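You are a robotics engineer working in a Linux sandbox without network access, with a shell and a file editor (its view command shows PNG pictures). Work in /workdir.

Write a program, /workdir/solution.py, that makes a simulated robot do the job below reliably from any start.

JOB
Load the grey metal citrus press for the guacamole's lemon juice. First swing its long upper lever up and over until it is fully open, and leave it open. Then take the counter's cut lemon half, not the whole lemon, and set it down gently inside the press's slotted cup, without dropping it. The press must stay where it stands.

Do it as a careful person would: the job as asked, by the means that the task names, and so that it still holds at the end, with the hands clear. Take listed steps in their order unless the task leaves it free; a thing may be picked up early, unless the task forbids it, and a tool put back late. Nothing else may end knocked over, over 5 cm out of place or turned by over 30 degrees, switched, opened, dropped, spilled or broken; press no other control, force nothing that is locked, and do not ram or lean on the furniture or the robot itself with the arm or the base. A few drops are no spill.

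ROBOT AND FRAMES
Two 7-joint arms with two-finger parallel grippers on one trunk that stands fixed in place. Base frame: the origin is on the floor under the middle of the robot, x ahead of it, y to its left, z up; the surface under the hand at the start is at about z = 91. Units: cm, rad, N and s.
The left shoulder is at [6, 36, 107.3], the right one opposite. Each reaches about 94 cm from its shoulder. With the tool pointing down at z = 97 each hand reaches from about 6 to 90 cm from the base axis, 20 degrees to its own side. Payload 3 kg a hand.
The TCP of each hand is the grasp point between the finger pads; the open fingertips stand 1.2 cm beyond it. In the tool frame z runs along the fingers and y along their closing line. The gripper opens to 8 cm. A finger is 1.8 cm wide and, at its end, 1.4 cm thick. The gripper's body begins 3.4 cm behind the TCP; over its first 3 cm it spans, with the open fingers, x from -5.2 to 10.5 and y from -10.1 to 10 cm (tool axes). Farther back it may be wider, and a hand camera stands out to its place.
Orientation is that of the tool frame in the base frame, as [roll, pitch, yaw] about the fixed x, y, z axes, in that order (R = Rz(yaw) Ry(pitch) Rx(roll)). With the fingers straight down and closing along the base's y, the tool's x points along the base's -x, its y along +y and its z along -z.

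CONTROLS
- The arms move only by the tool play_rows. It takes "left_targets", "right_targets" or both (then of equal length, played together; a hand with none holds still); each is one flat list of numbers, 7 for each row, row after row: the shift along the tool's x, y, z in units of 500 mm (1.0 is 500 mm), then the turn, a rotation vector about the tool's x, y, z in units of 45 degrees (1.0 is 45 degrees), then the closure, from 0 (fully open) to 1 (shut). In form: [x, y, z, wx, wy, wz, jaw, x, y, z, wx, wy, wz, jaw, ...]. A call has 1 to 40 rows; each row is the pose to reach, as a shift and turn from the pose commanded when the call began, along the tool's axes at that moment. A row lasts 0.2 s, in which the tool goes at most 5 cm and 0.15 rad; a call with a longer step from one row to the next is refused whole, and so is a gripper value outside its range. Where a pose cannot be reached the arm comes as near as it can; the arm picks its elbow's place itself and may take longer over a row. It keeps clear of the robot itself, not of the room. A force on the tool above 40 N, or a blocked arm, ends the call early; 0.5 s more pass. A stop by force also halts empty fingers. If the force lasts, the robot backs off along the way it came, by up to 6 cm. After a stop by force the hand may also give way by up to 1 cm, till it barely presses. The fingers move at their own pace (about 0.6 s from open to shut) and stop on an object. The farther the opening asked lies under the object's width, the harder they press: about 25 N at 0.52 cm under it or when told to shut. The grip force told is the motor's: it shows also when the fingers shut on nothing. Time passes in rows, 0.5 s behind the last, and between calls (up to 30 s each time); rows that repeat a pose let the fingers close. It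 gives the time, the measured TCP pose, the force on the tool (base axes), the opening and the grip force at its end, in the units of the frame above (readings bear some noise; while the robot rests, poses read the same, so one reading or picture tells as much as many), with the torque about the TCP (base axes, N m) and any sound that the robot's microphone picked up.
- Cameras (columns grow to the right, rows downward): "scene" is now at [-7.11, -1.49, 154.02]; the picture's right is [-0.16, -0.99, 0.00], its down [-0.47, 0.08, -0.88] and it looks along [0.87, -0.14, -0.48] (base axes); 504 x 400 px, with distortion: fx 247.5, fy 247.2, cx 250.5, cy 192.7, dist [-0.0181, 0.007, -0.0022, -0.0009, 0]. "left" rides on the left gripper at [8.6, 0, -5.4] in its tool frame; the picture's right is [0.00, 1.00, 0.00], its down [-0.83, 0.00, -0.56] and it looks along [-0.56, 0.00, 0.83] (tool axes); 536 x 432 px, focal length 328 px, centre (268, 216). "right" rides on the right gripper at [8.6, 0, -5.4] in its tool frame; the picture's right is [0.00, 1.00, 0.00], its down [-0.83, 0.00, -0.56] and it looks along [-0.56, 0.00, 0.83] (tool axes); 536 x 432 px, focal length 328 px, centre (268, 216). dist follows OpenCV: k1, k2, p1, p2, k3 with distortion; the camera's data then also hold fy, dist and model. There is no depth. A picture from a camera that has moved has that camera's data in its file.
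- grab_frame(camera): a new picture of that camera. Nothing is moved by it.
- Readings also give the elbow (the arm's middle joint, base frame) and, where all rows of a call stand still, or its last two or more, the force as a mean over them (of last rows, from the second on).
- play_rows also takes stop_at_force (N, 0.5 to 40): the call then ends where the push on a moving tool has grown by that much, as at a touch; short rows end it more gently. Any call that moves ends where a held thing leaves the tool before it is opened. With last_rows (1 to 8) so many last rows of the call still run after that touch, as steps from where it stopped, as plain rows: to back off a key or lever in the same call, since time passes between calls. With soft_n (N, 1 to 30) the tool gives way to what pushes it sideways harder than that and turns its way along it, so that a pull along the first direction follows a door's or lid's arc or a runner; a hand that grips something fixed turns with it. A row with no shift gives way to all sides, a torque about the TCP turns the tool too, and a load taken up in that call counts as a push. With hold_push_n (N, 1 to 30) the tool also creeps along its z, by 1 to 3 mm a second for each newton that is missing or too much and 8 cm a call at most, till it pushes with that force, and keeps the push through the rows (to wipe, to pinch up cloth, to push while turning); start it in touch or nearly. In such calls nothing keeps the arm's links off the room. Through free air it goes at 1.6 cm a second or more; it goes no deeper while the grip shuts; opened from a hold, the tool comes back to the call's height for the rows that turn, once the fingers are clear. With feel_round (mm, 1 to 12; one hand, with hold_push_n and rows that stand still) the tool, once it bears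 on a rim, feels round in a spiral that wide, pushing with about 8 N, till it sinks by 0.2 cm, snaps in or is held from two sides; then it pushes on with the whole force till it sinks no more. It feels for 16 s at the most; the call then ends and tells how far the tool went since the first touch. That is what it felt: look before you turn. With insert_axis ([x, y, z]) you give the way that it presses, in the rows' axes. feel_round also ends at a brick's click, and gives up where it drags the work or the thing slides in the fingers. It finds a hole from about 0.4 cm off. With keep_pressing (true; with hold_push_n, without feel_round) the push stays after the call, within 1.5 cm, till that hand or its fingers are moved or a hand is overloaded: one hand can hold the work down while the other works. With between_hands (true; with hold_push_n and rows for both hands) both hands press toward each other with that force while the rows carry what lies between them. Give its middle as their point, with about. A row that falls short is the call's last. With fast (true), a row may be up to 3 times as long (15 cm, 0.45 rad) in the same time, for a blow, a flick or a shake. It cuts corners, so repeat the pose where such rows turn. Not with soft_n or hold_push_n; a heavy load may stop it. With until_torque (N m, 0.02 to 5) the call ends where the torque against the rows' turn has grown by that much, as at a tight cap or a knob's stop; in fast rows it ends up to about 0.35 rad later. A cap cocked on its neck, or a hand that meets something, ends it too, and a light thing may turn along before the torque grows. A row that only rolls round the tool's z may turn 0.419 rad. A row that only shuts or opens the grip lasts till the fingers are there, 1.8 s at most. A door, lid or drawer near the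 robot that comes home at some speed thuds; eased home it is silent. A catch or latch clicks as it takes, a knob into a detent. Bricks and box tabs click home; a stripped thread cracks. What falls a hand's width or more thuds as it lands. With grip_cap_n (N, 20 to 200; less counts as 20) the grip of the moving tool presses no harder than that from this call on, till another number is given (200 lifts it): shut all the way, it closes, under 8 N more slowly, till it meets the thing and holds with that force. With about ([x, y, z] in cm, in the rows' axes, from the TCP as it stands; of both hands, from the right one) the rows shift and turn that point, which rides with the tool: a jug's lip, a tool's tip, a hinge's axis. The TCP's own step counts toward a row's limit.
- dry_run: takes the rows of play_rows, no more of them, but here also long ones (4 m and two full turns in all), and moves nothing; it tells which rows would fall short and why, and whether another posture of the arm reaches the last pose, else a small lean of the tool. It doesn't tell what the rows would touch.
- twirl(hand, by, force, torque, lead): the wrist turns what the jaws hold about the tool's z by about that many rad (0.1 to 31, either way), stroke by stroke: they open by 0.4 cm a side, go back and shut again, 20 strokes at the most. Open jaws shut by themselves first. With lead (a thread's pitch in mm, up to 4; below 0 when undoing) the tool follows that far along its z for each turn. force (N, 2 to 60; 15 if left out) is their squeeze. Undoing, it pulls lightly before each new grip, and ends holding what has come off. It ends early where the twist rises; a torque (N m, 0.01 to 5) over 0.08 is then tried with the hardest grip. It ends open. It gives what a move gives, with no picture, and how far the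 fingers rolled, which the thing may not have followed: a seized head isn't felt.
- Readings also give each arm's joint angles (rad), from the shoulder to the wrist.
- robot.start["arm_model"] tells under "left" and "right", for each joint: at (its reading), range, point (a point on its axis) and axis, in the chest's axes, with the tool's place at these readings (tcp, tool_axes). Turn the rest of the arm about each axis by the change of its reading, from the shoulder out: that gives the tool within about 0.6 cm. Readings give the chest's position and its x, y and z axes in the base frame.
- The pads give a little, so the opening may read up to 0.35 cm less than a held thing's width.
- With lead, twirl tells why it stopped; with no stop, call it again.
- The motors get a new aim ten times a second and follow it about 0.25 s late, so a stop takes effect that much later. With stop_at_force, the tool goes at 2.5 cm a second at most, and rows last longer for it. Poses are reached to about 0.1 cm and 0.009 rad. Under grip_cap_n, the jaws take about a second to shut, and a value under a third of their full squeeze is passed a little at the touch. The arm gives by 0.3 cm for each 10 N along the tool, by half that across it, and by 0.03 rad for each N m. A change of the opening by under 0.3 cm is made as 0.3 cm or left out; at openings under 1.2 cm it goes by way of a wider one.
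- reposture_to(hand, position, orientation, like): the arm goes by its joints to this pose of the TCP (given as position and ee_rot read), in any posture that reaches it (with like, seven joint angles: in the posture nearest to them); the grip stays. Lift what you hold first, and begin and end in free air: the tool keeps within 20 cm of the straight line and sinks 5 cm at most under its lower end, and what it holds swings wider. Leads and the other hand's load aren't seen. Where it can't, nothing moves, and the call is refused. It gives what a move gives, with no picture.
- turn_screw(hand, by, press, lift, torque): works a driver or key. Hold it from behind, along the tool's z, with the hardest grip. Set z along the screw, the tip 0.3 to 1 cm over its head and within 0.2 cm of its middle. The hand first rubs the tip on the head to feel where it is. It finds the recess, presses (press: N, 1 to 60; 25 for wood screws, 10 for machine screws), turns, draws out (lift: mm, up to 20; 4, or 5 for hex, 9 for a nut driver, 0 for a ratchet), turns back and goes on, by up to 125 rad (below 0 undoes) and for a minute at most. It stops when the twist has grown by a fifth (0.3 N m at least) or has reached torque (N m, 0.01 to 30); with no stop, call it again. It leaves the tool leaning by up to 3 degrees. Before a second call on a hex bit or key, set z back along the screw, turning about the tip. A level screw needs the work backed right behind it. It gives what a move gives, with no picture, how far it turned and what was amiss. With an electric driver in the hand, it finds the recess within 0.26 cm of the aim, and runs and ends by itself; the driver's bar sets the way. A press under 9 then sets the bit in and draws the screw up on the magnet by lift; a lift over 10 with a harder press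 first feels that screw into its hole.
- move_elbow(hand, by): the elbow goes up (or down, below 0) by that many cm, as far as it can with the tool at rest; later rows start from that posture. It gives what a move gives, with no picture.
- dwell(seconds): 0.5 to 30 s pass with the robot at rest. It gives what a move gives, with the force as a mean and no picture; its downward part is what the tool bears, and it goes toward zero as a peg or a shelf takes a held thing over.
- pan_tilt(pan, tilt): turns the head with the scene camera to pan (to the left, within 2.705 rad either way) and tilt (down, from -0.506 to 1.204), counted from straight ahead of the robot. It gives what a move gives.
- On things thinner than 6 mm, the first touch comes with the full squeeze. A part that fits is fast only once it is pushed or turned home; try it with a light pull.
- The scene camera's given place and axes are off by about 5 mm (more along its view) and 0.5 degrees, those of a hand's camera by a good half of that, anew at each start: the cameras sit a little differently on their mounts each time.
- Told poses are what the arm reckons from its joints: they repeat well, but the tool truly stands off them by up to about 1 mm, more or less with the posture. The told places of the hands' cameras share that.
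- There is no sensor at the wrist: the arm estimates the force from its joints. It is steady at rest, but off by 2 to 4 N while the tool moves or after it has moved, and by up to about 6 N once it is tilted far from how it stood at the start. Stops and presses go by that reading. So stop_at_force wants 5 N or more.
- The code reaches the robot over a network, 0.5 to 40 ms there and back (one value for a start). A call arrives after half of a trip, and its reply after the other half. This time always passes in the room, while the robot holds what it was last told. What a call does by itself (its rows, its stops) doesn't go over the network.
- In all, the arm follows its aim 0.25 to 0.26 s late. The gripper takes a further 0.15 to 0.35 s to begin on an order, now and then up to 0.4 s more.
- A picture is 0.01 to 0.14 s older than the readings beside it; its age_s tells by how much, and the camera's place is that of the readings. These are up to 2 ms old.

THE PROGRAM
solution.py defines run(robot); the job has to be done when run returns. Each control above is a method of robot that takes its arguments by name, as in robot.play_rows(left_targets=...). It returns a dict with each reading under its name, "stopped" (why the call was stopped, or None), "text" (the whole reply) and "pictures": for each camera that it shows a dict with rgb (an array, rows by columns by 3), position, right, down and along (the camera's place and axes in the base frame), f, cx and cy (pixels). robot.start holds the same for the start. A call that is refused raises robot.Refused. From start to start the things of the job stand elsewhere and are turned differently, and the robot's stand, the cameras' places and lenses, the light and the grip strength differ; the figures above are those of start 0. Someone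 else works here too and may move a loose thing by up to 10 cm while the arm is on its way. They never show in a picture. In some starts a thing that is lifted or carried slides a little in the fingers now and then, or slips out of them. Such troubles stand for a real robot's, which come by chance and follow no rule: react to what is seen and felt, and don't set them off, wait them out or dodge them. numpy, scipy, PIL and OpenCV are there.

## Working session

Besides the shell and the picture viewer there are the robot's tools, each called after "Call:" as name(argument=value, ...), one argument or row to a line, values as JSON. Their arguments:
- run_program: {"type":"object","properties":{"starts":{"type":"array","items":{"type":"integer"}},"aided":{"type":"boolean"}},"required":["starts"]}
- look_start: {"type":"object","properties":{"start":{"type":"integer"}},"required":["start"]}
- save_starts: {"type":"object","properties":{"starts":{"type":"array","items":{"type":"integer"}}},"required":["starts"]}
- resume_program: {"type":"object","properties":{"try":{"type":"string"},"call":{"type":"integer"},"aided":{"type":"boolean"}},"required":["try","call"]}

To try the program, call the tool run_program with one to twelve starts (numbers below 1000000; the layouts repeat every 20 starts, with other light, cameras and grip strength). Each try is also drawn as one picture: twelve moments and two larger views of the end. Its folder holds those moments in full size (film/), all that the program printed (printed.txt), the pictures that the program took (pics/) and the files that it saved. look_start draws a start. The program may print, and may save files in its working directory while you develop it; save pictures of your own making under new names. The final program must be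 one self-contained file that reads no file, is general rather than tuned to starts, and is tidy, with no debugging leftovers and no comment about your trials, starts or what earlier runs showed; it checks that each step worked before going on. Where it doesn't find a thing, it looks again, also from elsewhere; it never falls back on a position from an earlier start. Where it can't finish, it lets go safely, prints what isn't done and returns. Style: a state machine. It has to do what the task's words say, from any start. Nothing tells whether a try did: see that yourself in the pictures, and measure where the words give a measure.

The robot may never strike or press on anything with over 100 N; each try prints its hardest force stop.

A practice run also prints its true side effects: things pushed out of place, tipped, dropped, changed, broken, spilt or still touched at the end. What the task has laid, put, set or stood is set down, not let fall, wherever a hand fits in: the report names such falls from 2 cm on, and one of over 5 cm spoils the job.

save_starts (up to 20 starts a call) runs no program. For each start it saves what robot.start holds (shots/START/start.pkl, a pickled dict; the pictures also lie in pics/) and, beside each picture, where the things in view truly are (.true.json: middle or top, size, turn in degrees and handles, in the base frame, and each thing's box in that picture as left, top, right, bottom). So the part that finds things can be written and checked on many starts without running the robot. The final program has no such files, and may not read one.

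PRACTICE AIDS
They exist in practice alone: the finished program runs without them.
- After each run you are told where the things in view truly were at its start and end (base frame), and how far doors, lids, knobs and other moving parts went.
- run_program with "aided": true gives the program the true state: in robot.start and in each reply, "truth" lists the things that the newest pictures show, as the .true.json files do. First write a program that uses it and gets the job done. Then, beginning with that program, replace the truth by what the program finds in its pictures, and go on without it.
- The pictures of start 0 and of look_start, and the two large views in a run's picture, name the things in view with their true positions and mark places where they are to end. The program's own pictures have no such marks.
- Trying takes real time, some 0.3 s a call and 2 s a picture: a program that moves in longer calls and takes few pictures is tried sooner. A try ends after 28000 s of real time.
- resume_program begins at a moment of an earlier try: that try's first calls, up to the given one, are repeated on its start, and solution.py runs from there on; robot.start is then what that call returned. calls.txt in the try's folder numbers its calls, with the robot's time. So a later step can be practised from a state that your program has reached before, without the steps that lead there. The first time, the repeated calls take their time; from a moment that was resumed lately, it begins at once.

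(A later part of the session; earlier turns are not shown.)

View /workdir/pics/a.png

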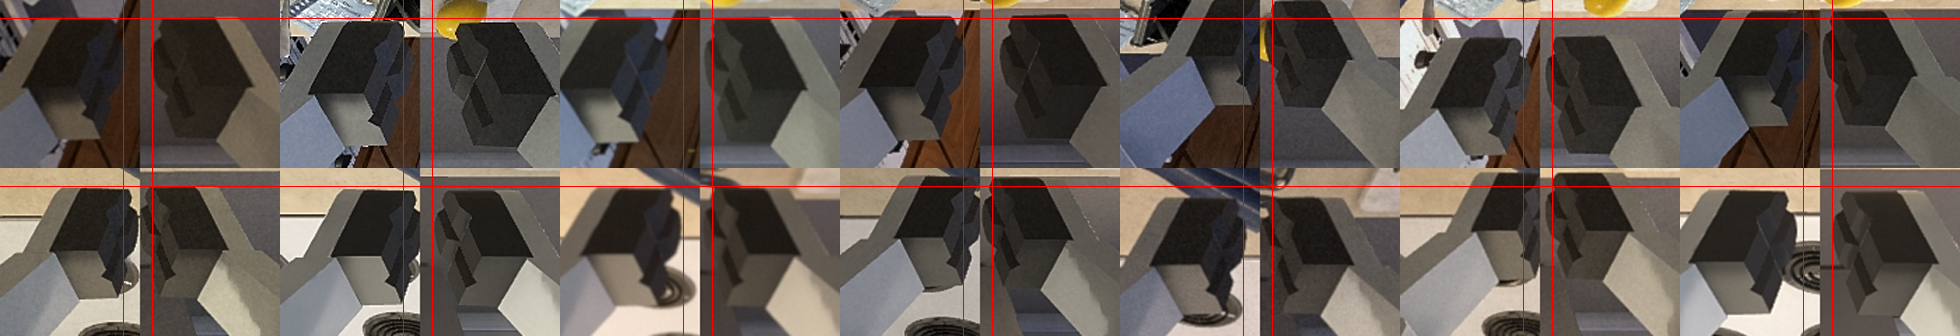

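```bash
cd /workdir; ls; ls dev runs; cat dev/base.py; cat dev/e3.py
```

```text
dev
pics
runs
shots
solution.py
start0
summ.py
dev:
base.py
e1.py
e2.py
e3.py
geo.py
kin.py
last.sh
mont.py
opt.py
opt2.py
opt3.py
opt4.py
rect.py
survey.py
t1.py
t2.py
t3.py
t4.py

runs:
002_start0
003_start0
004_start0
005_start0
006_start0
007_start0
008_start0
009_start0
import numpy as np, cv2, math, time
from scipy.spatial.transform import Rotation as Rot, Slerp

def unit(v):
    v=np.asarray(v,float); return v/np.linalg.norm(v)
def rot(axis,deg):
    return Rot.from_rotvec(unit(axis)*math.radians(deg)).as_matrix()
def frame_zy(z,y):
    z=unit(z); y=np.asarray(y,float); y=unit(y-z*(y@z)); return np.column_stack([np.cross(y,z),y,z])
CAM_P=np.array([8.6,0,-5.4]); CAM_AX=np.column_stack([[0,1,0],[-0.826,0,-0.564],[-0.564,0,0.826]])
def tool_for_view(eye,target,right):
    a=unit(np.asarray(target,float)-eye); r=np.asarray(right,float); r=unit(r-a*(r@a)); d=np.cross(a,r)
    R=np.column_stack([r,d,a])@np.linalg.inv(CAM_AX)
    R=Rot.from_matrix(R).as_matrix()
    return np.asarray(eye,float)-R@CAM_P,R

class Arm:
    def __init__(s,robot,side):
        s.robot=robot; s.side=side; s.read(robot.start); s.p=s.mp.copy(); s.R=s.mR.copy(); s.jaw=1-s.opening/8 if s.opening>0 else 1
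        s.jaw=min(1,max(0,s.jaw))
    def read(s,r):
        s.last=r
        s.mp=np.array(r[s.side+'_position'],float); s.mR=Rot.from_euler('xyz',r[s.side+'_ee_rot']).as_matrix()
        s.opening=r[s.side+'_opening']; s.force=np.array(r[s.side+'_wrist_force']); s.q=np.array(r[s.side+'_joint angles'])
        s.grip=r[s.side+'_grip_force']; s.torque=np.array(r[s.side+'_ft_torque'])
    def rows(s,poses):
        out=[]
        for p,R,j in poses:
            out+= list(s.R.T@(p-s.p)/50)+list(Rot.from_matrix(s.R.T@R).as_rotvec()/(math.pi/4))+[j]
        return [float(x) for x in out]
    def line(s,p,R,jaw=None,step=4.0,astep=0.13,frm=None):
        p0,R0=frm if frm else (s.p,s.R)
        jaw=s.jaw if jaw is None else jaw
        rv=Rot.from_matrix(R0.T@R).as_rotvec()
        n=max(1,int(math.ceil(max(np.linalg.norm(p-p0)/step,np.linalg.norm(rv)/astep))))
        return [(p0+(p-p0)*k/n,R0@Rot.from_rotvec(rv*k/n).as_matrix(),jaw) for k in range(1,n+1)]
    def play(s,poses,**kw):
        r=None
        for i in range(0,len(poses),40):
            ch=poses[i:i+40]
            r=s.robot.play_rows(**{s.side+'_targets':s.rows(ch)},**kw)
            s.read(r); s.jaw=ch[-1][2]
            if r['stopped']:
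                s.p,s.R=s.mp.copy(),s.mR.copy(); break
            s.p,s.R=np.array(ch[-1][0],float),ch[-1][1]
            s.e=s.err()
            if np.linalg.norm(s.e[0])>0.4 or s.e[1]>0.02:
                print('SHORT',s.e,[l for l in r['text'].split('\n') if not l.startswith(('left_','right_','chest','head','t:'))])
                s.p,s.R=s.mp.copy(),s.mR.copy()
        return r
    def go(s,p,R=None,jaw=None,step=4.0,astep=0.13,**kw):
        R=s.R if R is None else R
        return s.play(s.line(np.asarray(p,float),R,jaw,step,astep),**kw)
    def err(s):
        return np.round(s.mp-s.p,2), round(float(np.linalg.norm(Rot.from_matrix(s.R.T@s.mR).as_rotvec())),3)

class PF:
    def __init__(s,x=80.0,y=-6.2,yaw=63.0,z=91.):
        a=math.radians(yaw); s.o=np.array([x,y,z]); s.R=np.array([[math.cos(a),-math.sin(a),0],[math.sin(a),math.cos(a),0],[0,0,1]])
    def w(s,p): return np.asarray(p,float)@s.R.T+s.o
    def l(s,P): return (np.asarray(P,float)-s.o)@s.R
def truth(r,name):
    for t in r.get('truth',[]):
        if t['name']==name: return t
def look_pose(pf,target,az,el,d,sg):
    a,e=math.radians(az),math.radians(el)
    c=pf.w(target); eye=c+d*(pf.R@np.array([math.cos(a)*math.cos(e),math.sin(a)*math.cos(e),math.sin(e)]))
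    return tool_for_view(eye,c,sg*(pf.R@np.array([-math.sin(a),math.cos(a),0])))
def fork_pose(pf,th,pitch,off=0.0,depth=0.3,rad=15.8,back=0.0,lag=0.0):
    ph=math.radians(th-6.8); p=math.radians(pitch)
    t=np.array([-math.sin(ph),0,math.cos(ph)]); H=np.array([rad*math.cos(ph),0,9.2+rad*math.sin(ph)])
    ph2=ph-math.radians(lag); t2=np.array([-math.sin(ph2),0,math.cos(ph2)])
    R=frame_zy([0,-math.cos(p),-math.sin(p)],t2)
    if R[:,0]@np.array([math.cos(ph),0,math.sin(ph)])<0: R=R@np.diag([-1,-1,1])
    y=R[:,1]*np.sign(R[:,1]@t)
    P=H+y*off+R[:,2]*(depth-back)
    return pf.w(P),pf.R@R
def fork2(pf,th,pitch,gap,depth=0.3,rad=15.8,back=0.0,lag=0.0,drop=0.0):
    ph=math.radians(th-6.8); p=math.radians(pitch)
    t=np.array([-math.sin(ph),0,math.cos(ph)]); H=np.array([rad*math.cos(ph),0,9.2+rad*math.sin(ph)])
    ph2=ph-math.radians(lag); t2=np.array([-math.sin(ph2),0,math.cos(ph2)])
    R=frame_zy([0,-math.cos(p),-math.sin(p)],t2)
    if R[:,0]@np.array([math.cos(ph),0,math.sin(ph)])<0: R=R@np.diag([-1,-1,1])
    y=R[:,1]*np.sign(R[:,1]@t)
    C=H-0.1*t+np.array([0,0.4,0])-y*(0.35+drop)
    P=C+y*gap/2+R[:,2]*(depth-back)
    return pf.w(P),pf.R@R
def lemon_truth(t):
    C=np.array(t['corners']); i=max(range(2),key=lambda k:np.linalg.norm(C[k]-C[k+2])); return np.array(t['centre']),C
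def open_lever(L,pf):
    G=3.2; J=1-G/8
    P,R=fork2(pf,0,40,G,back=8,drop=0.6)
    L.go(P+[0,0,6],R,jaw=J); L.go(P,R)
    L.go(*fork2(pf,0,40,G,drop=0.6),step=1.0)
    L.go(*fork2(pf,-2,40,G),step=0.3)
    pitch=lambda th: float(np.interp(th,[0,25],[40,25]))
    L.play([(*fork2(pf,a,pitch(a),G,lag=max(a,0)*.1),J) for a in list(np.arange(0,139,3.))+[139,140,140]])
    L.go(*fork2(pf,140,25,G,lag=14,back=5),step=0.7)
def cup_tool(pf,x):
    hd,pt,ro=np.radians(x[3:6]); z=np.array([-math.sin(hd)*math.cos(pt),-math.cos(hd)*math.cos(pt),-math.sin(pt)])
    return pf.w(x[:3]),pf.R@rot(z,x[5])@frame_zy(z,np.cross([0,0,1],z))
def run(robot):
    L=Arm(robot,'left'); Rr=Arm(robot,'right')
    t=truth(robot.start,'citrus press lever'); pf=PF(t['pivot'][0],t['pivot'][1])
    Rr.go(*look_pose(pf,[2,0,8],150,25,58,-1))
    def obs(tag):
        g=robot.grab_frame(camera='right'); t=truth(g,'citrus press lever'); b=truth(g,'citrus press'); l=truth(g,'lemon half')
        print(tag,'now',t and (t['now'],t['pivot']),b and (b['centre'],b['yaw'],b['tilt']),l and pf.l(l['centre']).round(2),'F',L.force,'q',L.q.round(2),L.last['stopped'],L.opening,L.grip)
        return t,b,l
    open_lever(L,pf); obs('open')
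    L.go([62,10,118],frame_zy([0.3,0,-1],[1,0,0]),jaw=0)
    t,b,l=obs('back')
    pf=PF(t['pivot'][0],t['pivot'][1],math.degrees(math.atan2(t['axis'][1],t['axis'][0]))-90); print(t['axis'])
    c=np.array([57.8,3.6,93.5]); a=np.array([math.cos(math.radians(82)),math.sin(math.radians(82)),0]); th=math.radians(46.6)
    z=a*math.cos(th)-np.array([0,0,math.sin(th)]); R=frame_zy(z,np.cross(a,[0,0,1])); print(R.round(2))
    P=c-a*0.9-z*0.35-[0,0,0.15]
    L.go(P+[0,0,10],R); L.go(P+[0,0,3],R); L.go(P,R,step=.7); robot.grab_frame(camera='left')
    L.play([(P,R,1.0)]*6,grip_cap_n=25); obs('grip'); robot.grab_frame(camera='left')
    L.go(P+[0,0,12],R,step=1.5); obs('lift'); robot.grab_frame(camera='left')
    Pc,Rc=cup_tool(pf,[4.2,-0.1,9.5,53.4,44.0,12.3])
    L.go([62,8,108],frame_zy([0,0,-1],Rc[:,1])); obs('mid')
    L.go(Pc+pf.R@[3,1,7],Rc,step=2); obs('over');robot.grab_frame(camera='left')
    L.go(Pc+pf.R@[0.3,0,3],Rc,step=1); obs('over');robot.grab_frame(camera='left')
    L.go(Pc,Rc,step=.4); obs('in');robot.grab_frame(camera='left')
    L.play([(Pc,Rc,1-5.8/8)]*4); obs('rel');robot.grab_frame(camera='left')
    L.go(Pc+pf.R@[1,0.5,4],Rc,step=1); L.go(Pc+pf.R@[3,3,10],Rc); obs('up');robot.grab_frame(camera='left')
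```

```bash
cd /workdir; cat dev/kin.py dev/rect.py dev/geo.py dev/mont.py dev/last.sh
```

```text
import pickle,numpy as np,math
from scipy.spatial.transform import Rotation as Rot
from scipy.optimize import least_squares
st=pickle.load(open('/workdir/shots/0/start.pkl','rb'))
class Kin:
    def __init__(s,side):
        m=st['arm_model'][side]; s.at=np.array(m['at']); s.rng=np.array(m['range']); s.pt=np.array(m['point'])+[0,0,107.3]; s.ax=np.array(m['axis']); s.ax/=np.linalg.norm(s.ax,axis=1)[:,None]
        s.tcp=np.array(m['tcp'])+[0,0,107.3]; s.R=Rot.from_matrix(np.array(m['tool_axes']).T).as_matrix()
    def fk(s,q,full=False):
        R=np.eye(3); t=np.zeros(3); pts=[];axs=[]
        Rs=Rot.from_rotvec(s.ax*(q-s.at)[:,None]).as_matrix()
        for i in range(7):
            pts.append(R@s.pt[i]+t); axs.append(R@s.ax[i])
            t=R@(s.pt[i]-Rs[i]@s.pt[i])+t; R=R@Rs[i]
        if full: return R@s.tcp+t,R@s.R,np.array(pts),np.array(axs)
        return R@s.tcp+t,R@s.R
    def ik(s,p,R,q0=None):
        q=(s.at if q0 is None else q0).copy()
        for it in range(100):
            pp,RR,pts,axs=s.fk(q,True)
            e=np.r_[p-pp,20*Rot.from_matrix(R@RR.T).as_rotvec()]
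            if np.linalg.norm(e)<0.01: break
            J=np.vstack([np.cross(axs,pp-pts).T,20*axs.T])
            for k in range(3):
                dq=J.T@np.linalg.solve(J@J.T+4*np.eye(6),e)
                bad=((q<=s.rng[:,0]+1e-6)&(dq<0))|((q>=s.rng[:,1]-1e-6)&(dq>0))
                if not bad.any(): break
                J[:,bad]=0
            dq*=min(1,0.2/max(1e-9,np.abs(dq).max()))
            q=np.clip(q+dq,s.rng[:,0],s.rng[:,1])
        return q,np.linalg.norm(e)
import json,numpy as np,cv2,math
def load(f):
    c=json.load(open(f.replace('.png','.json'))); c={k:(np.array(v) if isinstance(v,list) else v) for k,v in c.items()}
    c['rgb']=cv2.imread(f)[:,:,::-1].copy(); return c
def proj(c,P):
    d=np.asarray(P,float)-c['position']; z=d@c['along']
    x=d@c['right']/z; y=d@c['down']/z
    if 'dist' in c:
        k1,k2,p1,p2,k3=c['dist']; r2=x*x+y*y; f=1+k1*r2+k2*r2*r2+k3*r2**3
        x,y=x*f+2*p1*x*y+p2*(r2+2*x*x), y*f+p1*(r2+2*y*y)+2*p2*x*y
    return np.stack([c['cx']+c['f']*x,c['cy']+c.get('fy',c['f'])*y],-1)
def ray(c,px):
    d=c['along']+c['right']*(px[0]-c['cx'])/c['f']+c['down']*(px[1]-c['cy'])/c['f']; return d/np.linalg.norm(d)
def tri(obs):
    A=np.zeros((3,3));b=np.zeros(3)
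    for c,px in obs:
        d=ray(c,px);M=np.eye(3)-np.outer(d,d);A+=M;b+=M@c['position']
    P=np.linalg.solve(A,b); return P,[np.linalg.norm(proj(c,P)-px).round(1) for c,px in obs]
class PF:
    def __init__(s,x=80.0,y=-6.2,yaw=63.0):
        a=math.radians(yaw); s.o=np.array([x,y,91.]); s.R=np.array([[math.cos(a),-math.sin(a),0],[math.sin(a),math.cos(a),0],[0,0,1]])
    def w(s,p): return np.asarray(p,float)@s.R.T+s.o
    def l(s,P): return (np.asarray(P,float)-s.o)@s.R
def rect(c,pf,plane,val,ra,rb,sc=40,gamma=0.6):
    a=np.arange(ra[0],ra[1],1/sc); b=np.arange(rb[1],rb[0],-1/sc); A,B=np.meshgrid(a,b); V=np.full_like(A,val)
    P={'uz':np.stack([A,V,B],-1),'uv':np.stack([A,B,V],-1),'vz':np.stack([V,A,B],-1)}[plane]
    px=proj(c,pf.w(P)).astype(np.float32)
    im=cv2.remap(c['rgb'],px[...,0],px[...,1],cv2.INTER_CUBIC)
    im=(255*(im/255.)**gamma).astype(np.uint8).copy()
    ov=im.copy()
    for x in range(math.ceil(ra[0]),math.ceil(ra[1])):
        X=int((x-ra[0])*sc); cv2.line(ov,(X,0),(X,im.shape[0]),(0,255,255),1); cv2.putText(im,str(x),(X+2,12),0,0.4,(255,0,0),1); cv2.putText(ov,str(x),(X+2,12),0,0.4,(255,0,0),1)
    for y in range(math.ceil(rb[0]),math.ceil(rb[1])):
        Y=int((rb[1]-y)*sc); cv2.line(ov,(0,Y),(im.shape[1],Y),(0,255,255),1); cv2.putText(im,str(y),(2,Y-2),0,0.4,(255,0,0),1); cv2.putText(ov,str(y),(2,Y-2),0,0.4,(255,0,0),1)
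    return cv2.addWeighted(im,0.7,ov,0.3,0)
def save(f,im): cv2.imwrite(f,np.ascontiguousarray(im[:,:,::-1]))
import numpy as np,math
from scipy.spatial import ConvexHull
from scipy.spatial.transform import Rotation as Rot
PROF=np.array([[0,2.57],[.5,2.53],[1,2.4],[1.5,2.2],[2,1.92],[2.5,1.5],[3,.9],[3.3,.52],[3.7,0.05]])
def lemon_pts():
    P=[]
    for a,r in np.vstack([PROF,PROF[1:]*[-1,1]]):
        for t in np.linspace(0,math.pi,9): P.append([a,r*math.cos(t),-r*math.sin(t)])
    return np.array(P)
LP=lemon_pts(); LH=np.unique(ConvexHull(LP).equations.round(5),axis=0)
def ring(z):
    ub=np.interp(z,[2,8.5,9.5],[1.05,0.45,0.5]); hw=np.interp(z,[2,8,9.5],[3.05,4.15,4.3]); uf=np.interp(z,[2,2.3,2.5,3,3.45,4.05,8.2],[1.65,2.45,3.2,3.95,4.6,5.15,6.0]); rc=np.interp(z,[2,4,8],[0.3,1.3,2.5])
    P=[[ub,v] for v in np.arange(-hw,hw,.3)]+[[uf,v] for v in np.arange(-hw+rc,hw-rc,.3)]
    for s in(-1,1):
        P+=[[u,s*hw] for u in np.arange(ub,uf-rc,.3)]+[[uf-rc+rc*math.cos(t),s*(hw-rc+rc*math.sin(t))] for t in np.arange(0,math.pi/2,.3/rc)]
    return np.column_stack([P,np.full(len(P),z)])
def rimz(u): return np.interp(u,[0,1,2,3,6],[9.7,9.0,8.3,8.0,8.2])
def press_pts():
    C=np.vstack([ring(z) for z in list(np.arange(2,3,.15))+list(np.arange(3,9.8,.3))]); C=C[C[:,2]<=rimz(C[:,0])]
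    r=ring(8.0); r[:,2]=rimz(r[:,0]); o=r.copy(); d=o[:,:2]-[2.5,0]; o[:,:2]+=0.55*d/np.linalg.norm(d,axis=1)[:,None]; o[:,2]=rimz(o[:,0])
    plate=[]
    for h in np.arange(0,5.81,.3):
        w=4.2*math.sqrt(max(0,1-(max(0,h-1.0)/4.8)**2.3))
        for v in np.linspace(-w,w,max(2,int(2*w/.35))): plate.append([0.35+h*.25,v,9.1+h*.97])
    tab=[[u,v,8.4] for u in np.arange(6,7.9,.3) for v in(-.5,0,.5)]
    low=[[u,v,np.interp(u,[6,7,9,12,17.5],[6.8,5.7,4.4,3.7,3.7])] for u in np.arange(6,18,.4) for v in(-.6,0,.6)]
    ears=[[u,s*v,z] for s in(-1,1) for u in(-.6,0,.6) for v in(4.4,5.0) for z in(9,9.8)]
    lev=[[u,v,z] for u,z in[(0,12.5),(-2,12.4),(-4,12),(-6,12.3),(-7,14),(-8,17),(-10,19.5),(-13,22.5)] for v in(-1,0,1)]
    return np.vstack([C,r,o,plate,tab,low,ears,lev])
PP=press_pts()
def hand_boxes(g):
    h=g/2
    B=[([0,0,-7],[2.1,10.2,3.6]),([0,0,-9.5],[3.1,3.1,1.5]),([0,0,-15.5],[4.4,4.4,4.7]),([-4.1,0,-6.2],[1.1,1.55,1.8]),([9.1,0,-6.5],[1.6,1.2,1.6]),([5.5,0,-8.4],[2.8,.4,1.3])]
    for s in(-1,1):
        B+=[([0,s*(h+.7),.35],[.9,.7,.85]),([0,s*(h+1.35),-.9],[.95,.55,.45]),([0,s*(h+1.8),-1.7],[1,.55,.4]),([0,s*(h+1.85),-2.75],[1.1,.75,.65])]
    return np.array([b[0] for b in B],float),np.array([b[1] for b in B],float)
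def box_d(P,c,h):
    q=np.abs(P[:,None,:]-c)-h
    return np.linalg.norm(np.maximum(q,0),axis=2)+np.minimum(q.max(2),0)
def hand_clear(P,p,R,g): return box_d((P-p)@R,*hand_boxes(g)).min(0)
def lemon_clear(P,c,R):
    Q=(P-c)@R; Q=Q[np.linalg.norm(Q,axis=1)<5.5]
    return (Q@LH[:,:3].T+LH[:,3]).max(1).min() if len(Q) else 2.0
import sys,glob,os
from PIL import Image,ImageDraw
def mont(files,out,cols=3,scale=1.0,crop=None):
    ims=[]
    for f in files:
        im=Image.open(f).convert('RGB')
        if crop: im=im.crop(crop)
        im=im.resize((int(im.width*scale),int(im.height*scale)),Image.LANCZOS)
        ImageDraw.Draw(im).text((3,3),'/'.join(f.split('/')[-3::2]),fill=(255,0,255)); ims.append(im)
    w=max(i.width for i in ims);h=max(i.height for i in ims)
    M=Image.new('RGB',(w*cols,h*((len(ims)+cols-1)//cols)))
    for i,im in enumerate(ims): M.paste(im,(i%cols*w,i//cols*h))
    M.save(out)
if __name__=='__main__':
    mont(sys.argv[4:],sys.argv[1],int(sys.argv[2]),float(sys.argv[3]))
#!/bin/bash
d=$(ls -d /workdir/runs/* | tail -1); echo $d
```

View /workdir/start0/pics/000_scene.png

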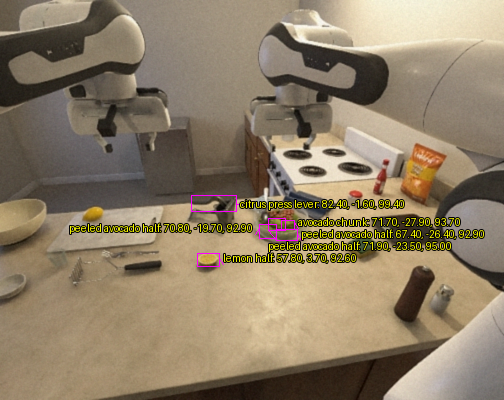

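```bash
cd /workdir; ls shots/0 shots/0/pics runs/009_start0 runs/009_start0/pics; cat shots/0/pics/*scene.true.json | head -150; python3 dev/mont.py /tmp/m.png 3 1.0 shots/0/pics/000_scene.png shots/0/pics/000_left.png shots/0/pics/000_right.png shots/9/pics/000_scene.png shots/9/pics/000_left.png shots/9/pics/000_right.png
```

```text
runs/009_start0:
calls.txt
film
film.png
pics
printed.txt
solution.py

runs/009_start0/pics:
000_left.json
000_left.png
000_right.json
000_right.png
000_scene.json
000_scene.png
011_right.json
011_right.png
014_right.json
014_right.png
018_left.json
018_left.png
021_right.json
021_right.png
022_left.json
022_left.png
024_right.json
024_right.png
025_left.json
025_left.png
027_right.json
027_right.png
030_right.json
030_right.png
031_left.json
031_left.png
033_right.json
033_right.png
034_left.json
034_left.png
036_right.json
036_right.png
037_left.json
037_left.png
040_right.json
040_right.png
041_left.json
041_left.png
044_right.json
044_right.png
045_left.json
045_left.png

shots/0:
pics
start.pkl

shots/0/pics:
000_left.json
000_left.png
000_left.true.json
000_right.json
000_right.png
000_right.true.json
000_scene.json
000_scene.png
000_scene.true.json
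{"time_s": 0.0, "things": [{"name": "citrus press lever", "centre": [82.4, -1.6, 99.4], "handles": [[86.8, 7.1, 98.4]], "moves": "turns", "axis": [-0.89, 0.45, 0.0], "pivot": [80.0, -6.2, 100.2], "now": 143.0, "shut_open": [143.0, 0.0], "box": [191, 195, 236, 211]}, {"name": "lemon half", "centre": [57.8, 3.7, 92.6], "corners": [[60.1, 2.5, 93.5], [58.1, 7.0, 93.0], [55.5, 4.8, 93.4], [57.2, 0.4, 92.9]], "top_z": 93.5, "box": [197, 253, 219, 266]}, {"name": "peeled avocado half", "centre": [71.9, -23.5, 95.0], "corners": [[75.2, -22.1, 94.8], [70.7, -21.3, 94.3], [68.9, -25.1, 94.6], [74.0, -25.3, 94.8]], "top_z": 96.5, "box": [268, 218, 285, 230]}, {"name": "peeled avocado half", "centre": [67.4, -26.4, 92.9], "corners": [[68.3, -30.3, 92.8], [69.0, -23.5, 92.5], [65.4, -23.6, 92.5], [66.7, -30.3, 92.5]], "top_z": 94.8, "box": [276, 229, 297, 240]}, {"name": "green chilli piece", "centre": [73.3, -28.6, 95.4], "corners": [[73.9, -29.0, 95.3], [73.0, -28.0, 95.5], [72.7, -28.3, 95.4], [73.1, -29.2, 95.5]], "top_z": 95.9}, {"name": "tomato piece", "centre": [74.0, -29.0, 96.0], "corners": [[74.8, -29.0, 96.0], [73.9, -28.4, 96.1], [73.4, -28.9, 96.0], [74.0, -29.9, 95.8]], "top_z": 96.5}, {"name": "tomato piece", "centre": [73.7, -27.6, 95.4], "corners": [[74.6, -27.7, 95.5], [73.5, -26.8, 95.5], [73.0, -27.8, 95.4], [74.1, -28.4, 95.3]], "top_z": 95.9}, {"name": "tomato piece", "centre": [74.5, -26.2, 95.5], "corners": [[75.6, -26.6, 95.5], [74.6, -25.3, 95.3], [73.9, -26.6, 95.5], [74.8, -27.2, 95.6]], "top_z": 96.1}, {"name": "tomato piece", "centre": [73.3, -30.1, 95.4], "corners": [[74.0, -30.0, 95.7], [73.0, -29.2, 95.1], [72.6, -29.5, 95.4], [72.8, -30.8, 95.3]], "top_z": 95.9}, {"name": "peeled avocado half", "centre": [70.8, -19.7, 92.9], "corners": [[73.4, -20.4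, 92.4], [72.7, -16.8, 91.8], [67.4, -20.2, 92.7], [67.6, -22.2, 92.4]], "top_z": 94.5, "box": [259, 224, 276, 238]}, {"name": "green chilli piece", "centre": [74.6, -30.7, 96.0], "corners": [[75.1, -31.1, 96.1], [74.7, -30.1, 96.0], [74.2, -30.3, 96.2], [74.4, -31.3, 95.8]], "top_z": 96.4}, {"name": "tomato piece", "centre": [75.6, -29.8, 96.3], "corners": [[76.0, -29.1, 96.1], [75.7, -28.8, 96.3], [75.1, -30.4, 96.2], [76.0, -30.4, 96.6]], "top_z": 96.8}, {"name": "tomato piece", "centre": [75.4, -27.7, 95.8], "corners": [[76.1, -27.4, 96.0], [75.0, -27.0, 95.8], [74.6, -28.1, 95.9], [76.0, -28.4, 96.0]], "top_z": 96.3}, {"name": "avocado chunk", "centre": [71.7, -27.9, 93.7], "corners": [[73.7, -28.1, 94.7], [72.4, -25.3, 93.6], [69.4, -28.0, 93.5], [71.9, -30.7, 94.4]], "top_z": 95.3, "box": [281, 220, 294, 229]}, {"name": "tomato piece", "centre": [76.6, -28.4, 96.2], "corners": [[77.4, -28.6, 96.3], [76.7, -27.6, 95.9], [76.0, -28.4, 96.2], [76.8, -29.1, 96.3]], "top_z": 96.6}, {"name": "tomato piece", "centre": [76.0, -31.3, 96.5], "corners": [[76.9, -31.2, 96.6], [76.0, -30.6, 96.7], [75.2, -31.3, 96.2], [76.1, -32.0, 96.3]], "top_z": 97.1}]}
```

View /tmp/m.png

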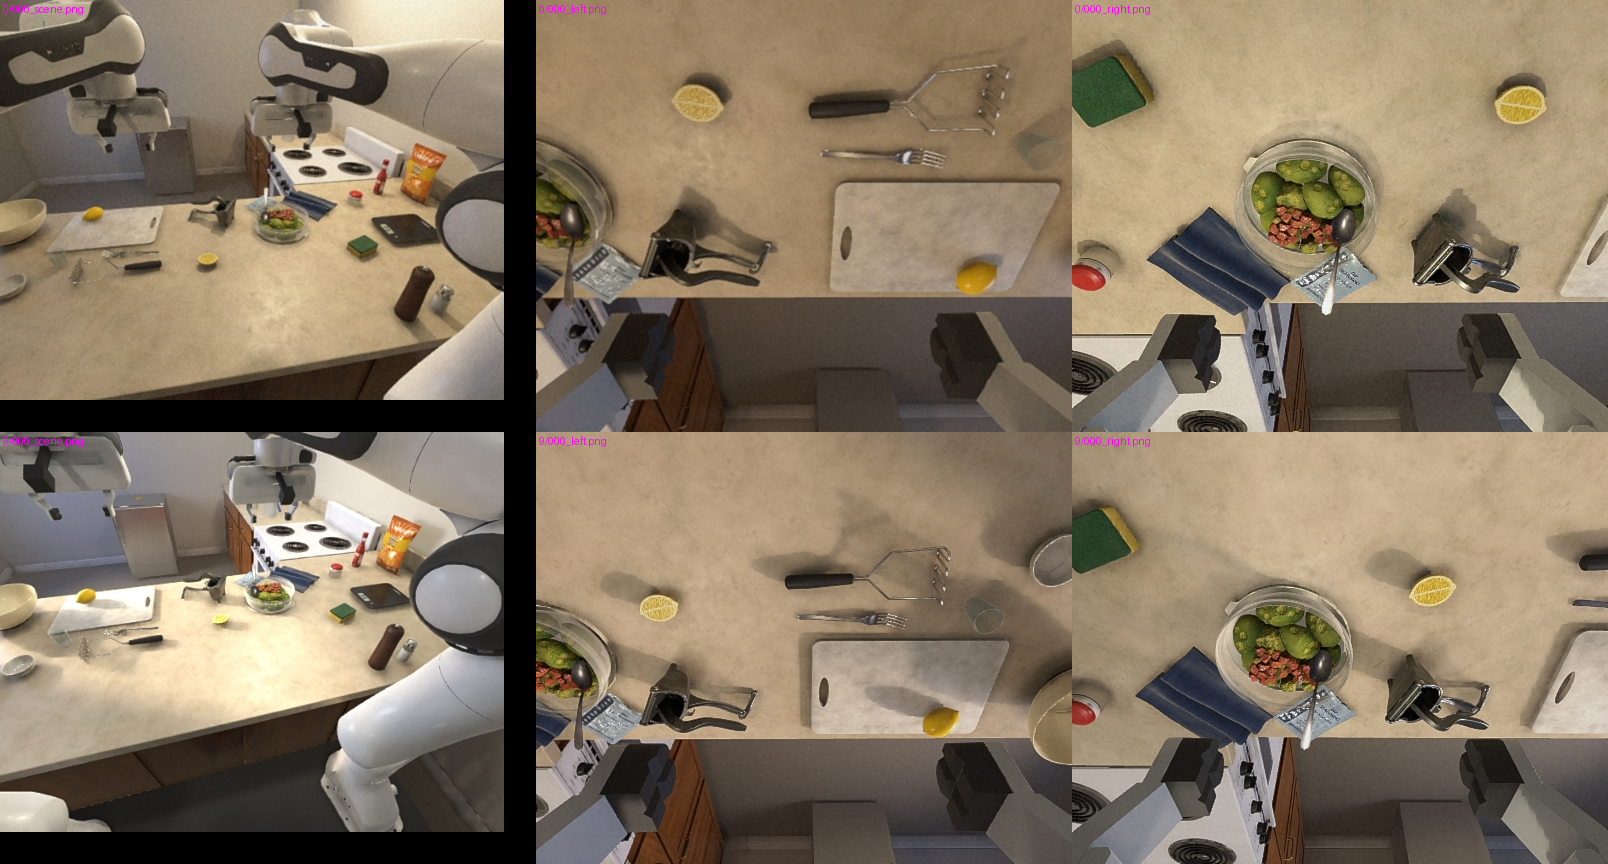

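```bash
cd /workdir; ls runs/003_start0/pics/*.png | wc -l; ls runs/003_start0/pics/*.png | tr '\n' ' '; echo; ls runs/005_start0/pics/*.png | tr '\n' ' '; cat runs/003_start0/solution.py | tail -30; python3 dev/mont.py /tmp/m.png 4 0.75 $(ls runs/003_start0/pics/*.png | tail -n +4 | head -16)
```

```text
16
runs/003_start0/pics/000_left.png runs/003_start0/pics/000_right.png runs/003_start0/pics/000_scene.png runs/003_start0/pics/002_left.png runs/003_start0/pics/004_left.png runs/003_start0/pics/007_left.png runs/003_start0/pics/009_left.png runs/003_start0/pics/011_left.png runs/003_start0/pics/013_left.png runs/003_start0/pics/016_left.png runs/003_start0/pics/018_left.png runs/003_start0/pics/025_left.png runs/003_start0/pics/027_left.png runs/003_start0/pics/029_left.png runs/003_start0/pics/032_left.png runs/003_start0/pics/034_left.png 
runs/005_start0/pics/000_left.png runs/005_start0/pics/000_right.png runs/005_start0/pics/000_scene.png runs/005_start0/pics/005_right.png runs/005_start0/pics/006_left.png runs/005_start0/pics/008_right.png runs/005_start0/pics/009_left.png runs/005_start0/pics/013_right.png runs/005_start0/pics/015_right.png runs/005_start0/pics/017_right.png runs/005_start0/pics/019_right.png runs/005_start0/pics/022_right.png runs/005_start0/pics/024_right.png runs/005_start0/pics/026_right.png runs/005_start0/pics/029_right.png runs/005_start0/pics/031_right.png runs/005_start0/pics/033_right.png runs/005_start0/pics/036_right.png runs/005_start0/pics/038_right.png runs/005_start0/pics/040_right.png runs/005_start0/pics/042_right.png runs/005_start0/pics/043_left.png runs/005_start0/pics/045_right.png runs/005_start0/pics/048_right.png runs/005_start0/pics/051_left.png runs/005_start0/pics/054_left.png runs/005_start0/pics/056_left.png runs/005_start0/pics/058_left.png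 runs/005_start0/pics/060_left.png runs/005_start0/pics/062_left.png runs/005_start0/pics/065_left.png runs/005_start0/pics/067_left.png runs/005_start0/pics/069_left.png runs/005_start0/pics/070_right.png import json
def run(robot):
    L=Arm(robot,'left')
    c=np.array([82.5,-1,97.])
    def view(az,el,d,sg,tag,c=c):
        e=c+d*np.array([math.cos(math.radians(az))*math.cos(math.radians(el)),math.sin(math.radians(az))*math.cos(math.radians(el)),math.sin(math.radians(el))])
        r=np.array([-math.sin(math.radians(az)),math.cos(math.radians(az)),0])
        p,R=tool_for_view(e,c,r*sg)
        rr=L.go(p,R)
        print(tag,az,el,d,sg,p.round(1),'err',L.e,L.q,rr['stopped'])
        g=robot.grab_frame(camera='left')
        return g
    r=view(180,35,30,-1,'a'); print([t for t in r['truth'] if 'press' in t['name'] or 'strainer' in t['name']] if 'truth' in r else r.keys())
    view(180,30,22,-1,'a')
    view(153,16,22,-1,'a')
    view(153,40,22,-1,'a')
    view(120,30,22,-1,'a')
    view(95,30,24,-1,'a')
    view(120,30,24,-1,'a')
    view(210,30,22,-1,'a')
    L.go([60,5,120],frame_zy([0.4,0,-1],[0,1,0]))
    L.go([60,5,120],frame_zy([0.4,0,-1],[1,0,0]))
    L.go([60,5,120],frame_zy([0.6,0,-1],[0,-1,0]))
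    print(L.q,L.err())
    view(180,88,24,1,'b')
    view(153,75,21,1,'b')
    r=view(153,60,21,1,'b')
    print([t for t in r['truth'] if 'press' in t['name'] or 'strainer' in t['name']] if 'truth' in r else r.keys())
    view(190,60,21,1,'b')
    view(220,65,21,1,'b')
```

View /tmp/m.png

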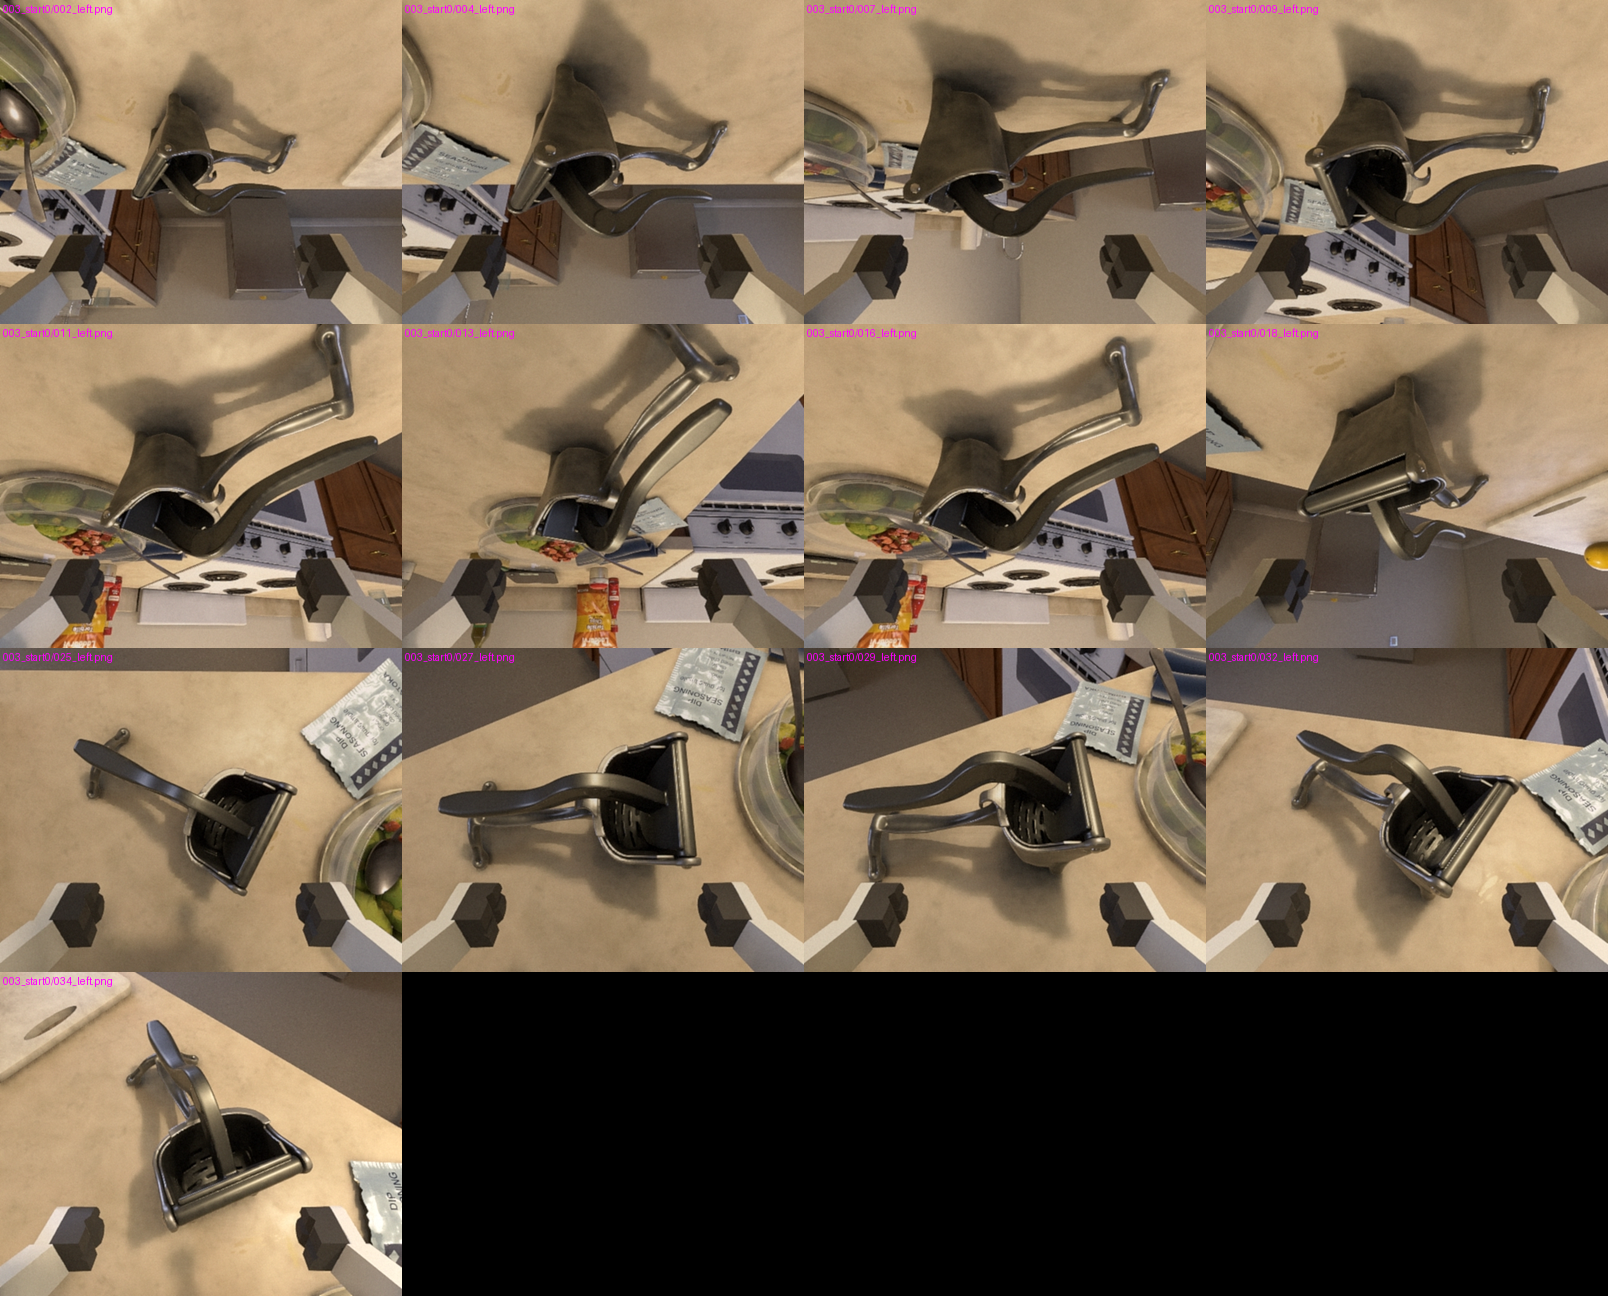

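```bash
cd /workdir; cat runs/009_start0/printed.txt | tail -30; cd runs/009_start0/pics; python3 /workdir/dev/mont.py /tmp/m.png 4 0.75 018_left.png 022_left.png 025_left.png 031_left.png 034_left.png 037_left.png 041_left.png 045_left.png 011_right.png 036_right.png 040_right.png 044_right.png
```

```text
open now (-0.0, [80.0, -6.2, 100.2]) None [-1.26 24.27  1.6 ] F [-2.1 -0.9 -1.4] q [ 0.73  0.55 -0.19  1.47 -1.36  0.04 -2.12] None 3.17 0.1
back now (-0.0, [80.0, -6.2, 100.2]) ([84.2, 1.8, 96.0], -118.0, 0) [-1.26 24.27  1.6 ] F [-0.1 -1.3 -0.2] q [ 0.66  0.01 -0.2   1.85 -0.14  1.02 -1.05] None 7.97 0.2
[-0.88, 0.47, 0.0]
[[ 0.1   0.99  0.1 ]
 [ 0.72 -0.14  0.68]
 [ 0.69 -0.   -0.73]]
grip now (-0.0, [80.0, -6.2, 100.2]) ([84.2, 1.8, 96.0], -118.0, 0) [-1.81 24.2   1.6 ] F [-0.3  0.9  4.8] q [ 0.89  0.62 -0.17  1.57 -0.52  1.45 -0.78] None 3.87 24.4
lift now (-0.0, [80.0, -6.2, 100.2]) ([84.2, 1.8, 96.0], -118.0, 0) [-1.73 24.25 13.3 ] F [ 0.3 -0.5 -1.6] q [ 0.9   0.5  -0.17  1.47 -0.53  1.65 -0.89] None 3.84 23.6
mid now (-0.0, [80.0, -6.2, 100.2]) ([84.2, 1.8, 96.0], -118.0, 0) [ 4.05 22.57 15.3 ] F [ 0.1 -1.2 -1.3] q [ 0.59  0.23 -0.14  1.74  0.03  1.17 -1.13] None 3.84 23.1
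over now (-0.0, [80.0, -6.2, 100.2]) ([84.2, 1.8, 96.0], -118.0, 0) [ 6.17  0.12 15.4 ] F [-1.2 -2.  -1.6] q [ 0.27  0.88  0.08  0.9   0.74  1.08 -1.6 ] None 3.84 24.1
over now (-0.0, [80.0, -6.2, 100.2]) ([84.2, 1.8, 96.0], -118.0, 0) [ 3.51 -0.84 11.4 ] F [-0.3 -0.2  0.3] q [ 0.3   0.93  0.09  0.92  0.75  1.   -1.62] None 3.84 23.8
in now (-0.0, [80.0, -6.2, 100.2]) ([84.2, 1.8, 96.0], -118.0, 0) [ 3.2 -0.9  8.4] F [ 0.1 -1.7  2.1] q [ 0.3   0.96  0.11  0.95  0.76  0.95 -1.66] None 3.84 24.2
rel now (-0.0, [80.0, -6.2, 100.2]) ([84.2, 1.8, 96.0], -118.0, 0) [1.81 0.85 5.5 ] F [ 0.1 -1.7  2.5] q [ 0.3   0.96  0.11  0.95  0.76  0.95 -1.66] None 5.82 0.0
up now (-0.0, [80.0, -6.2, 100.2]) ([84.2, 1.8, 96.0], -118.0, 0) [1.81 0.85 5.5 ] F [ 0.2 -1.6  0.8] q [ 0.28  0.76  0.05  1.05  0.78  1.08 -1.62] None 5.82 0.1
```

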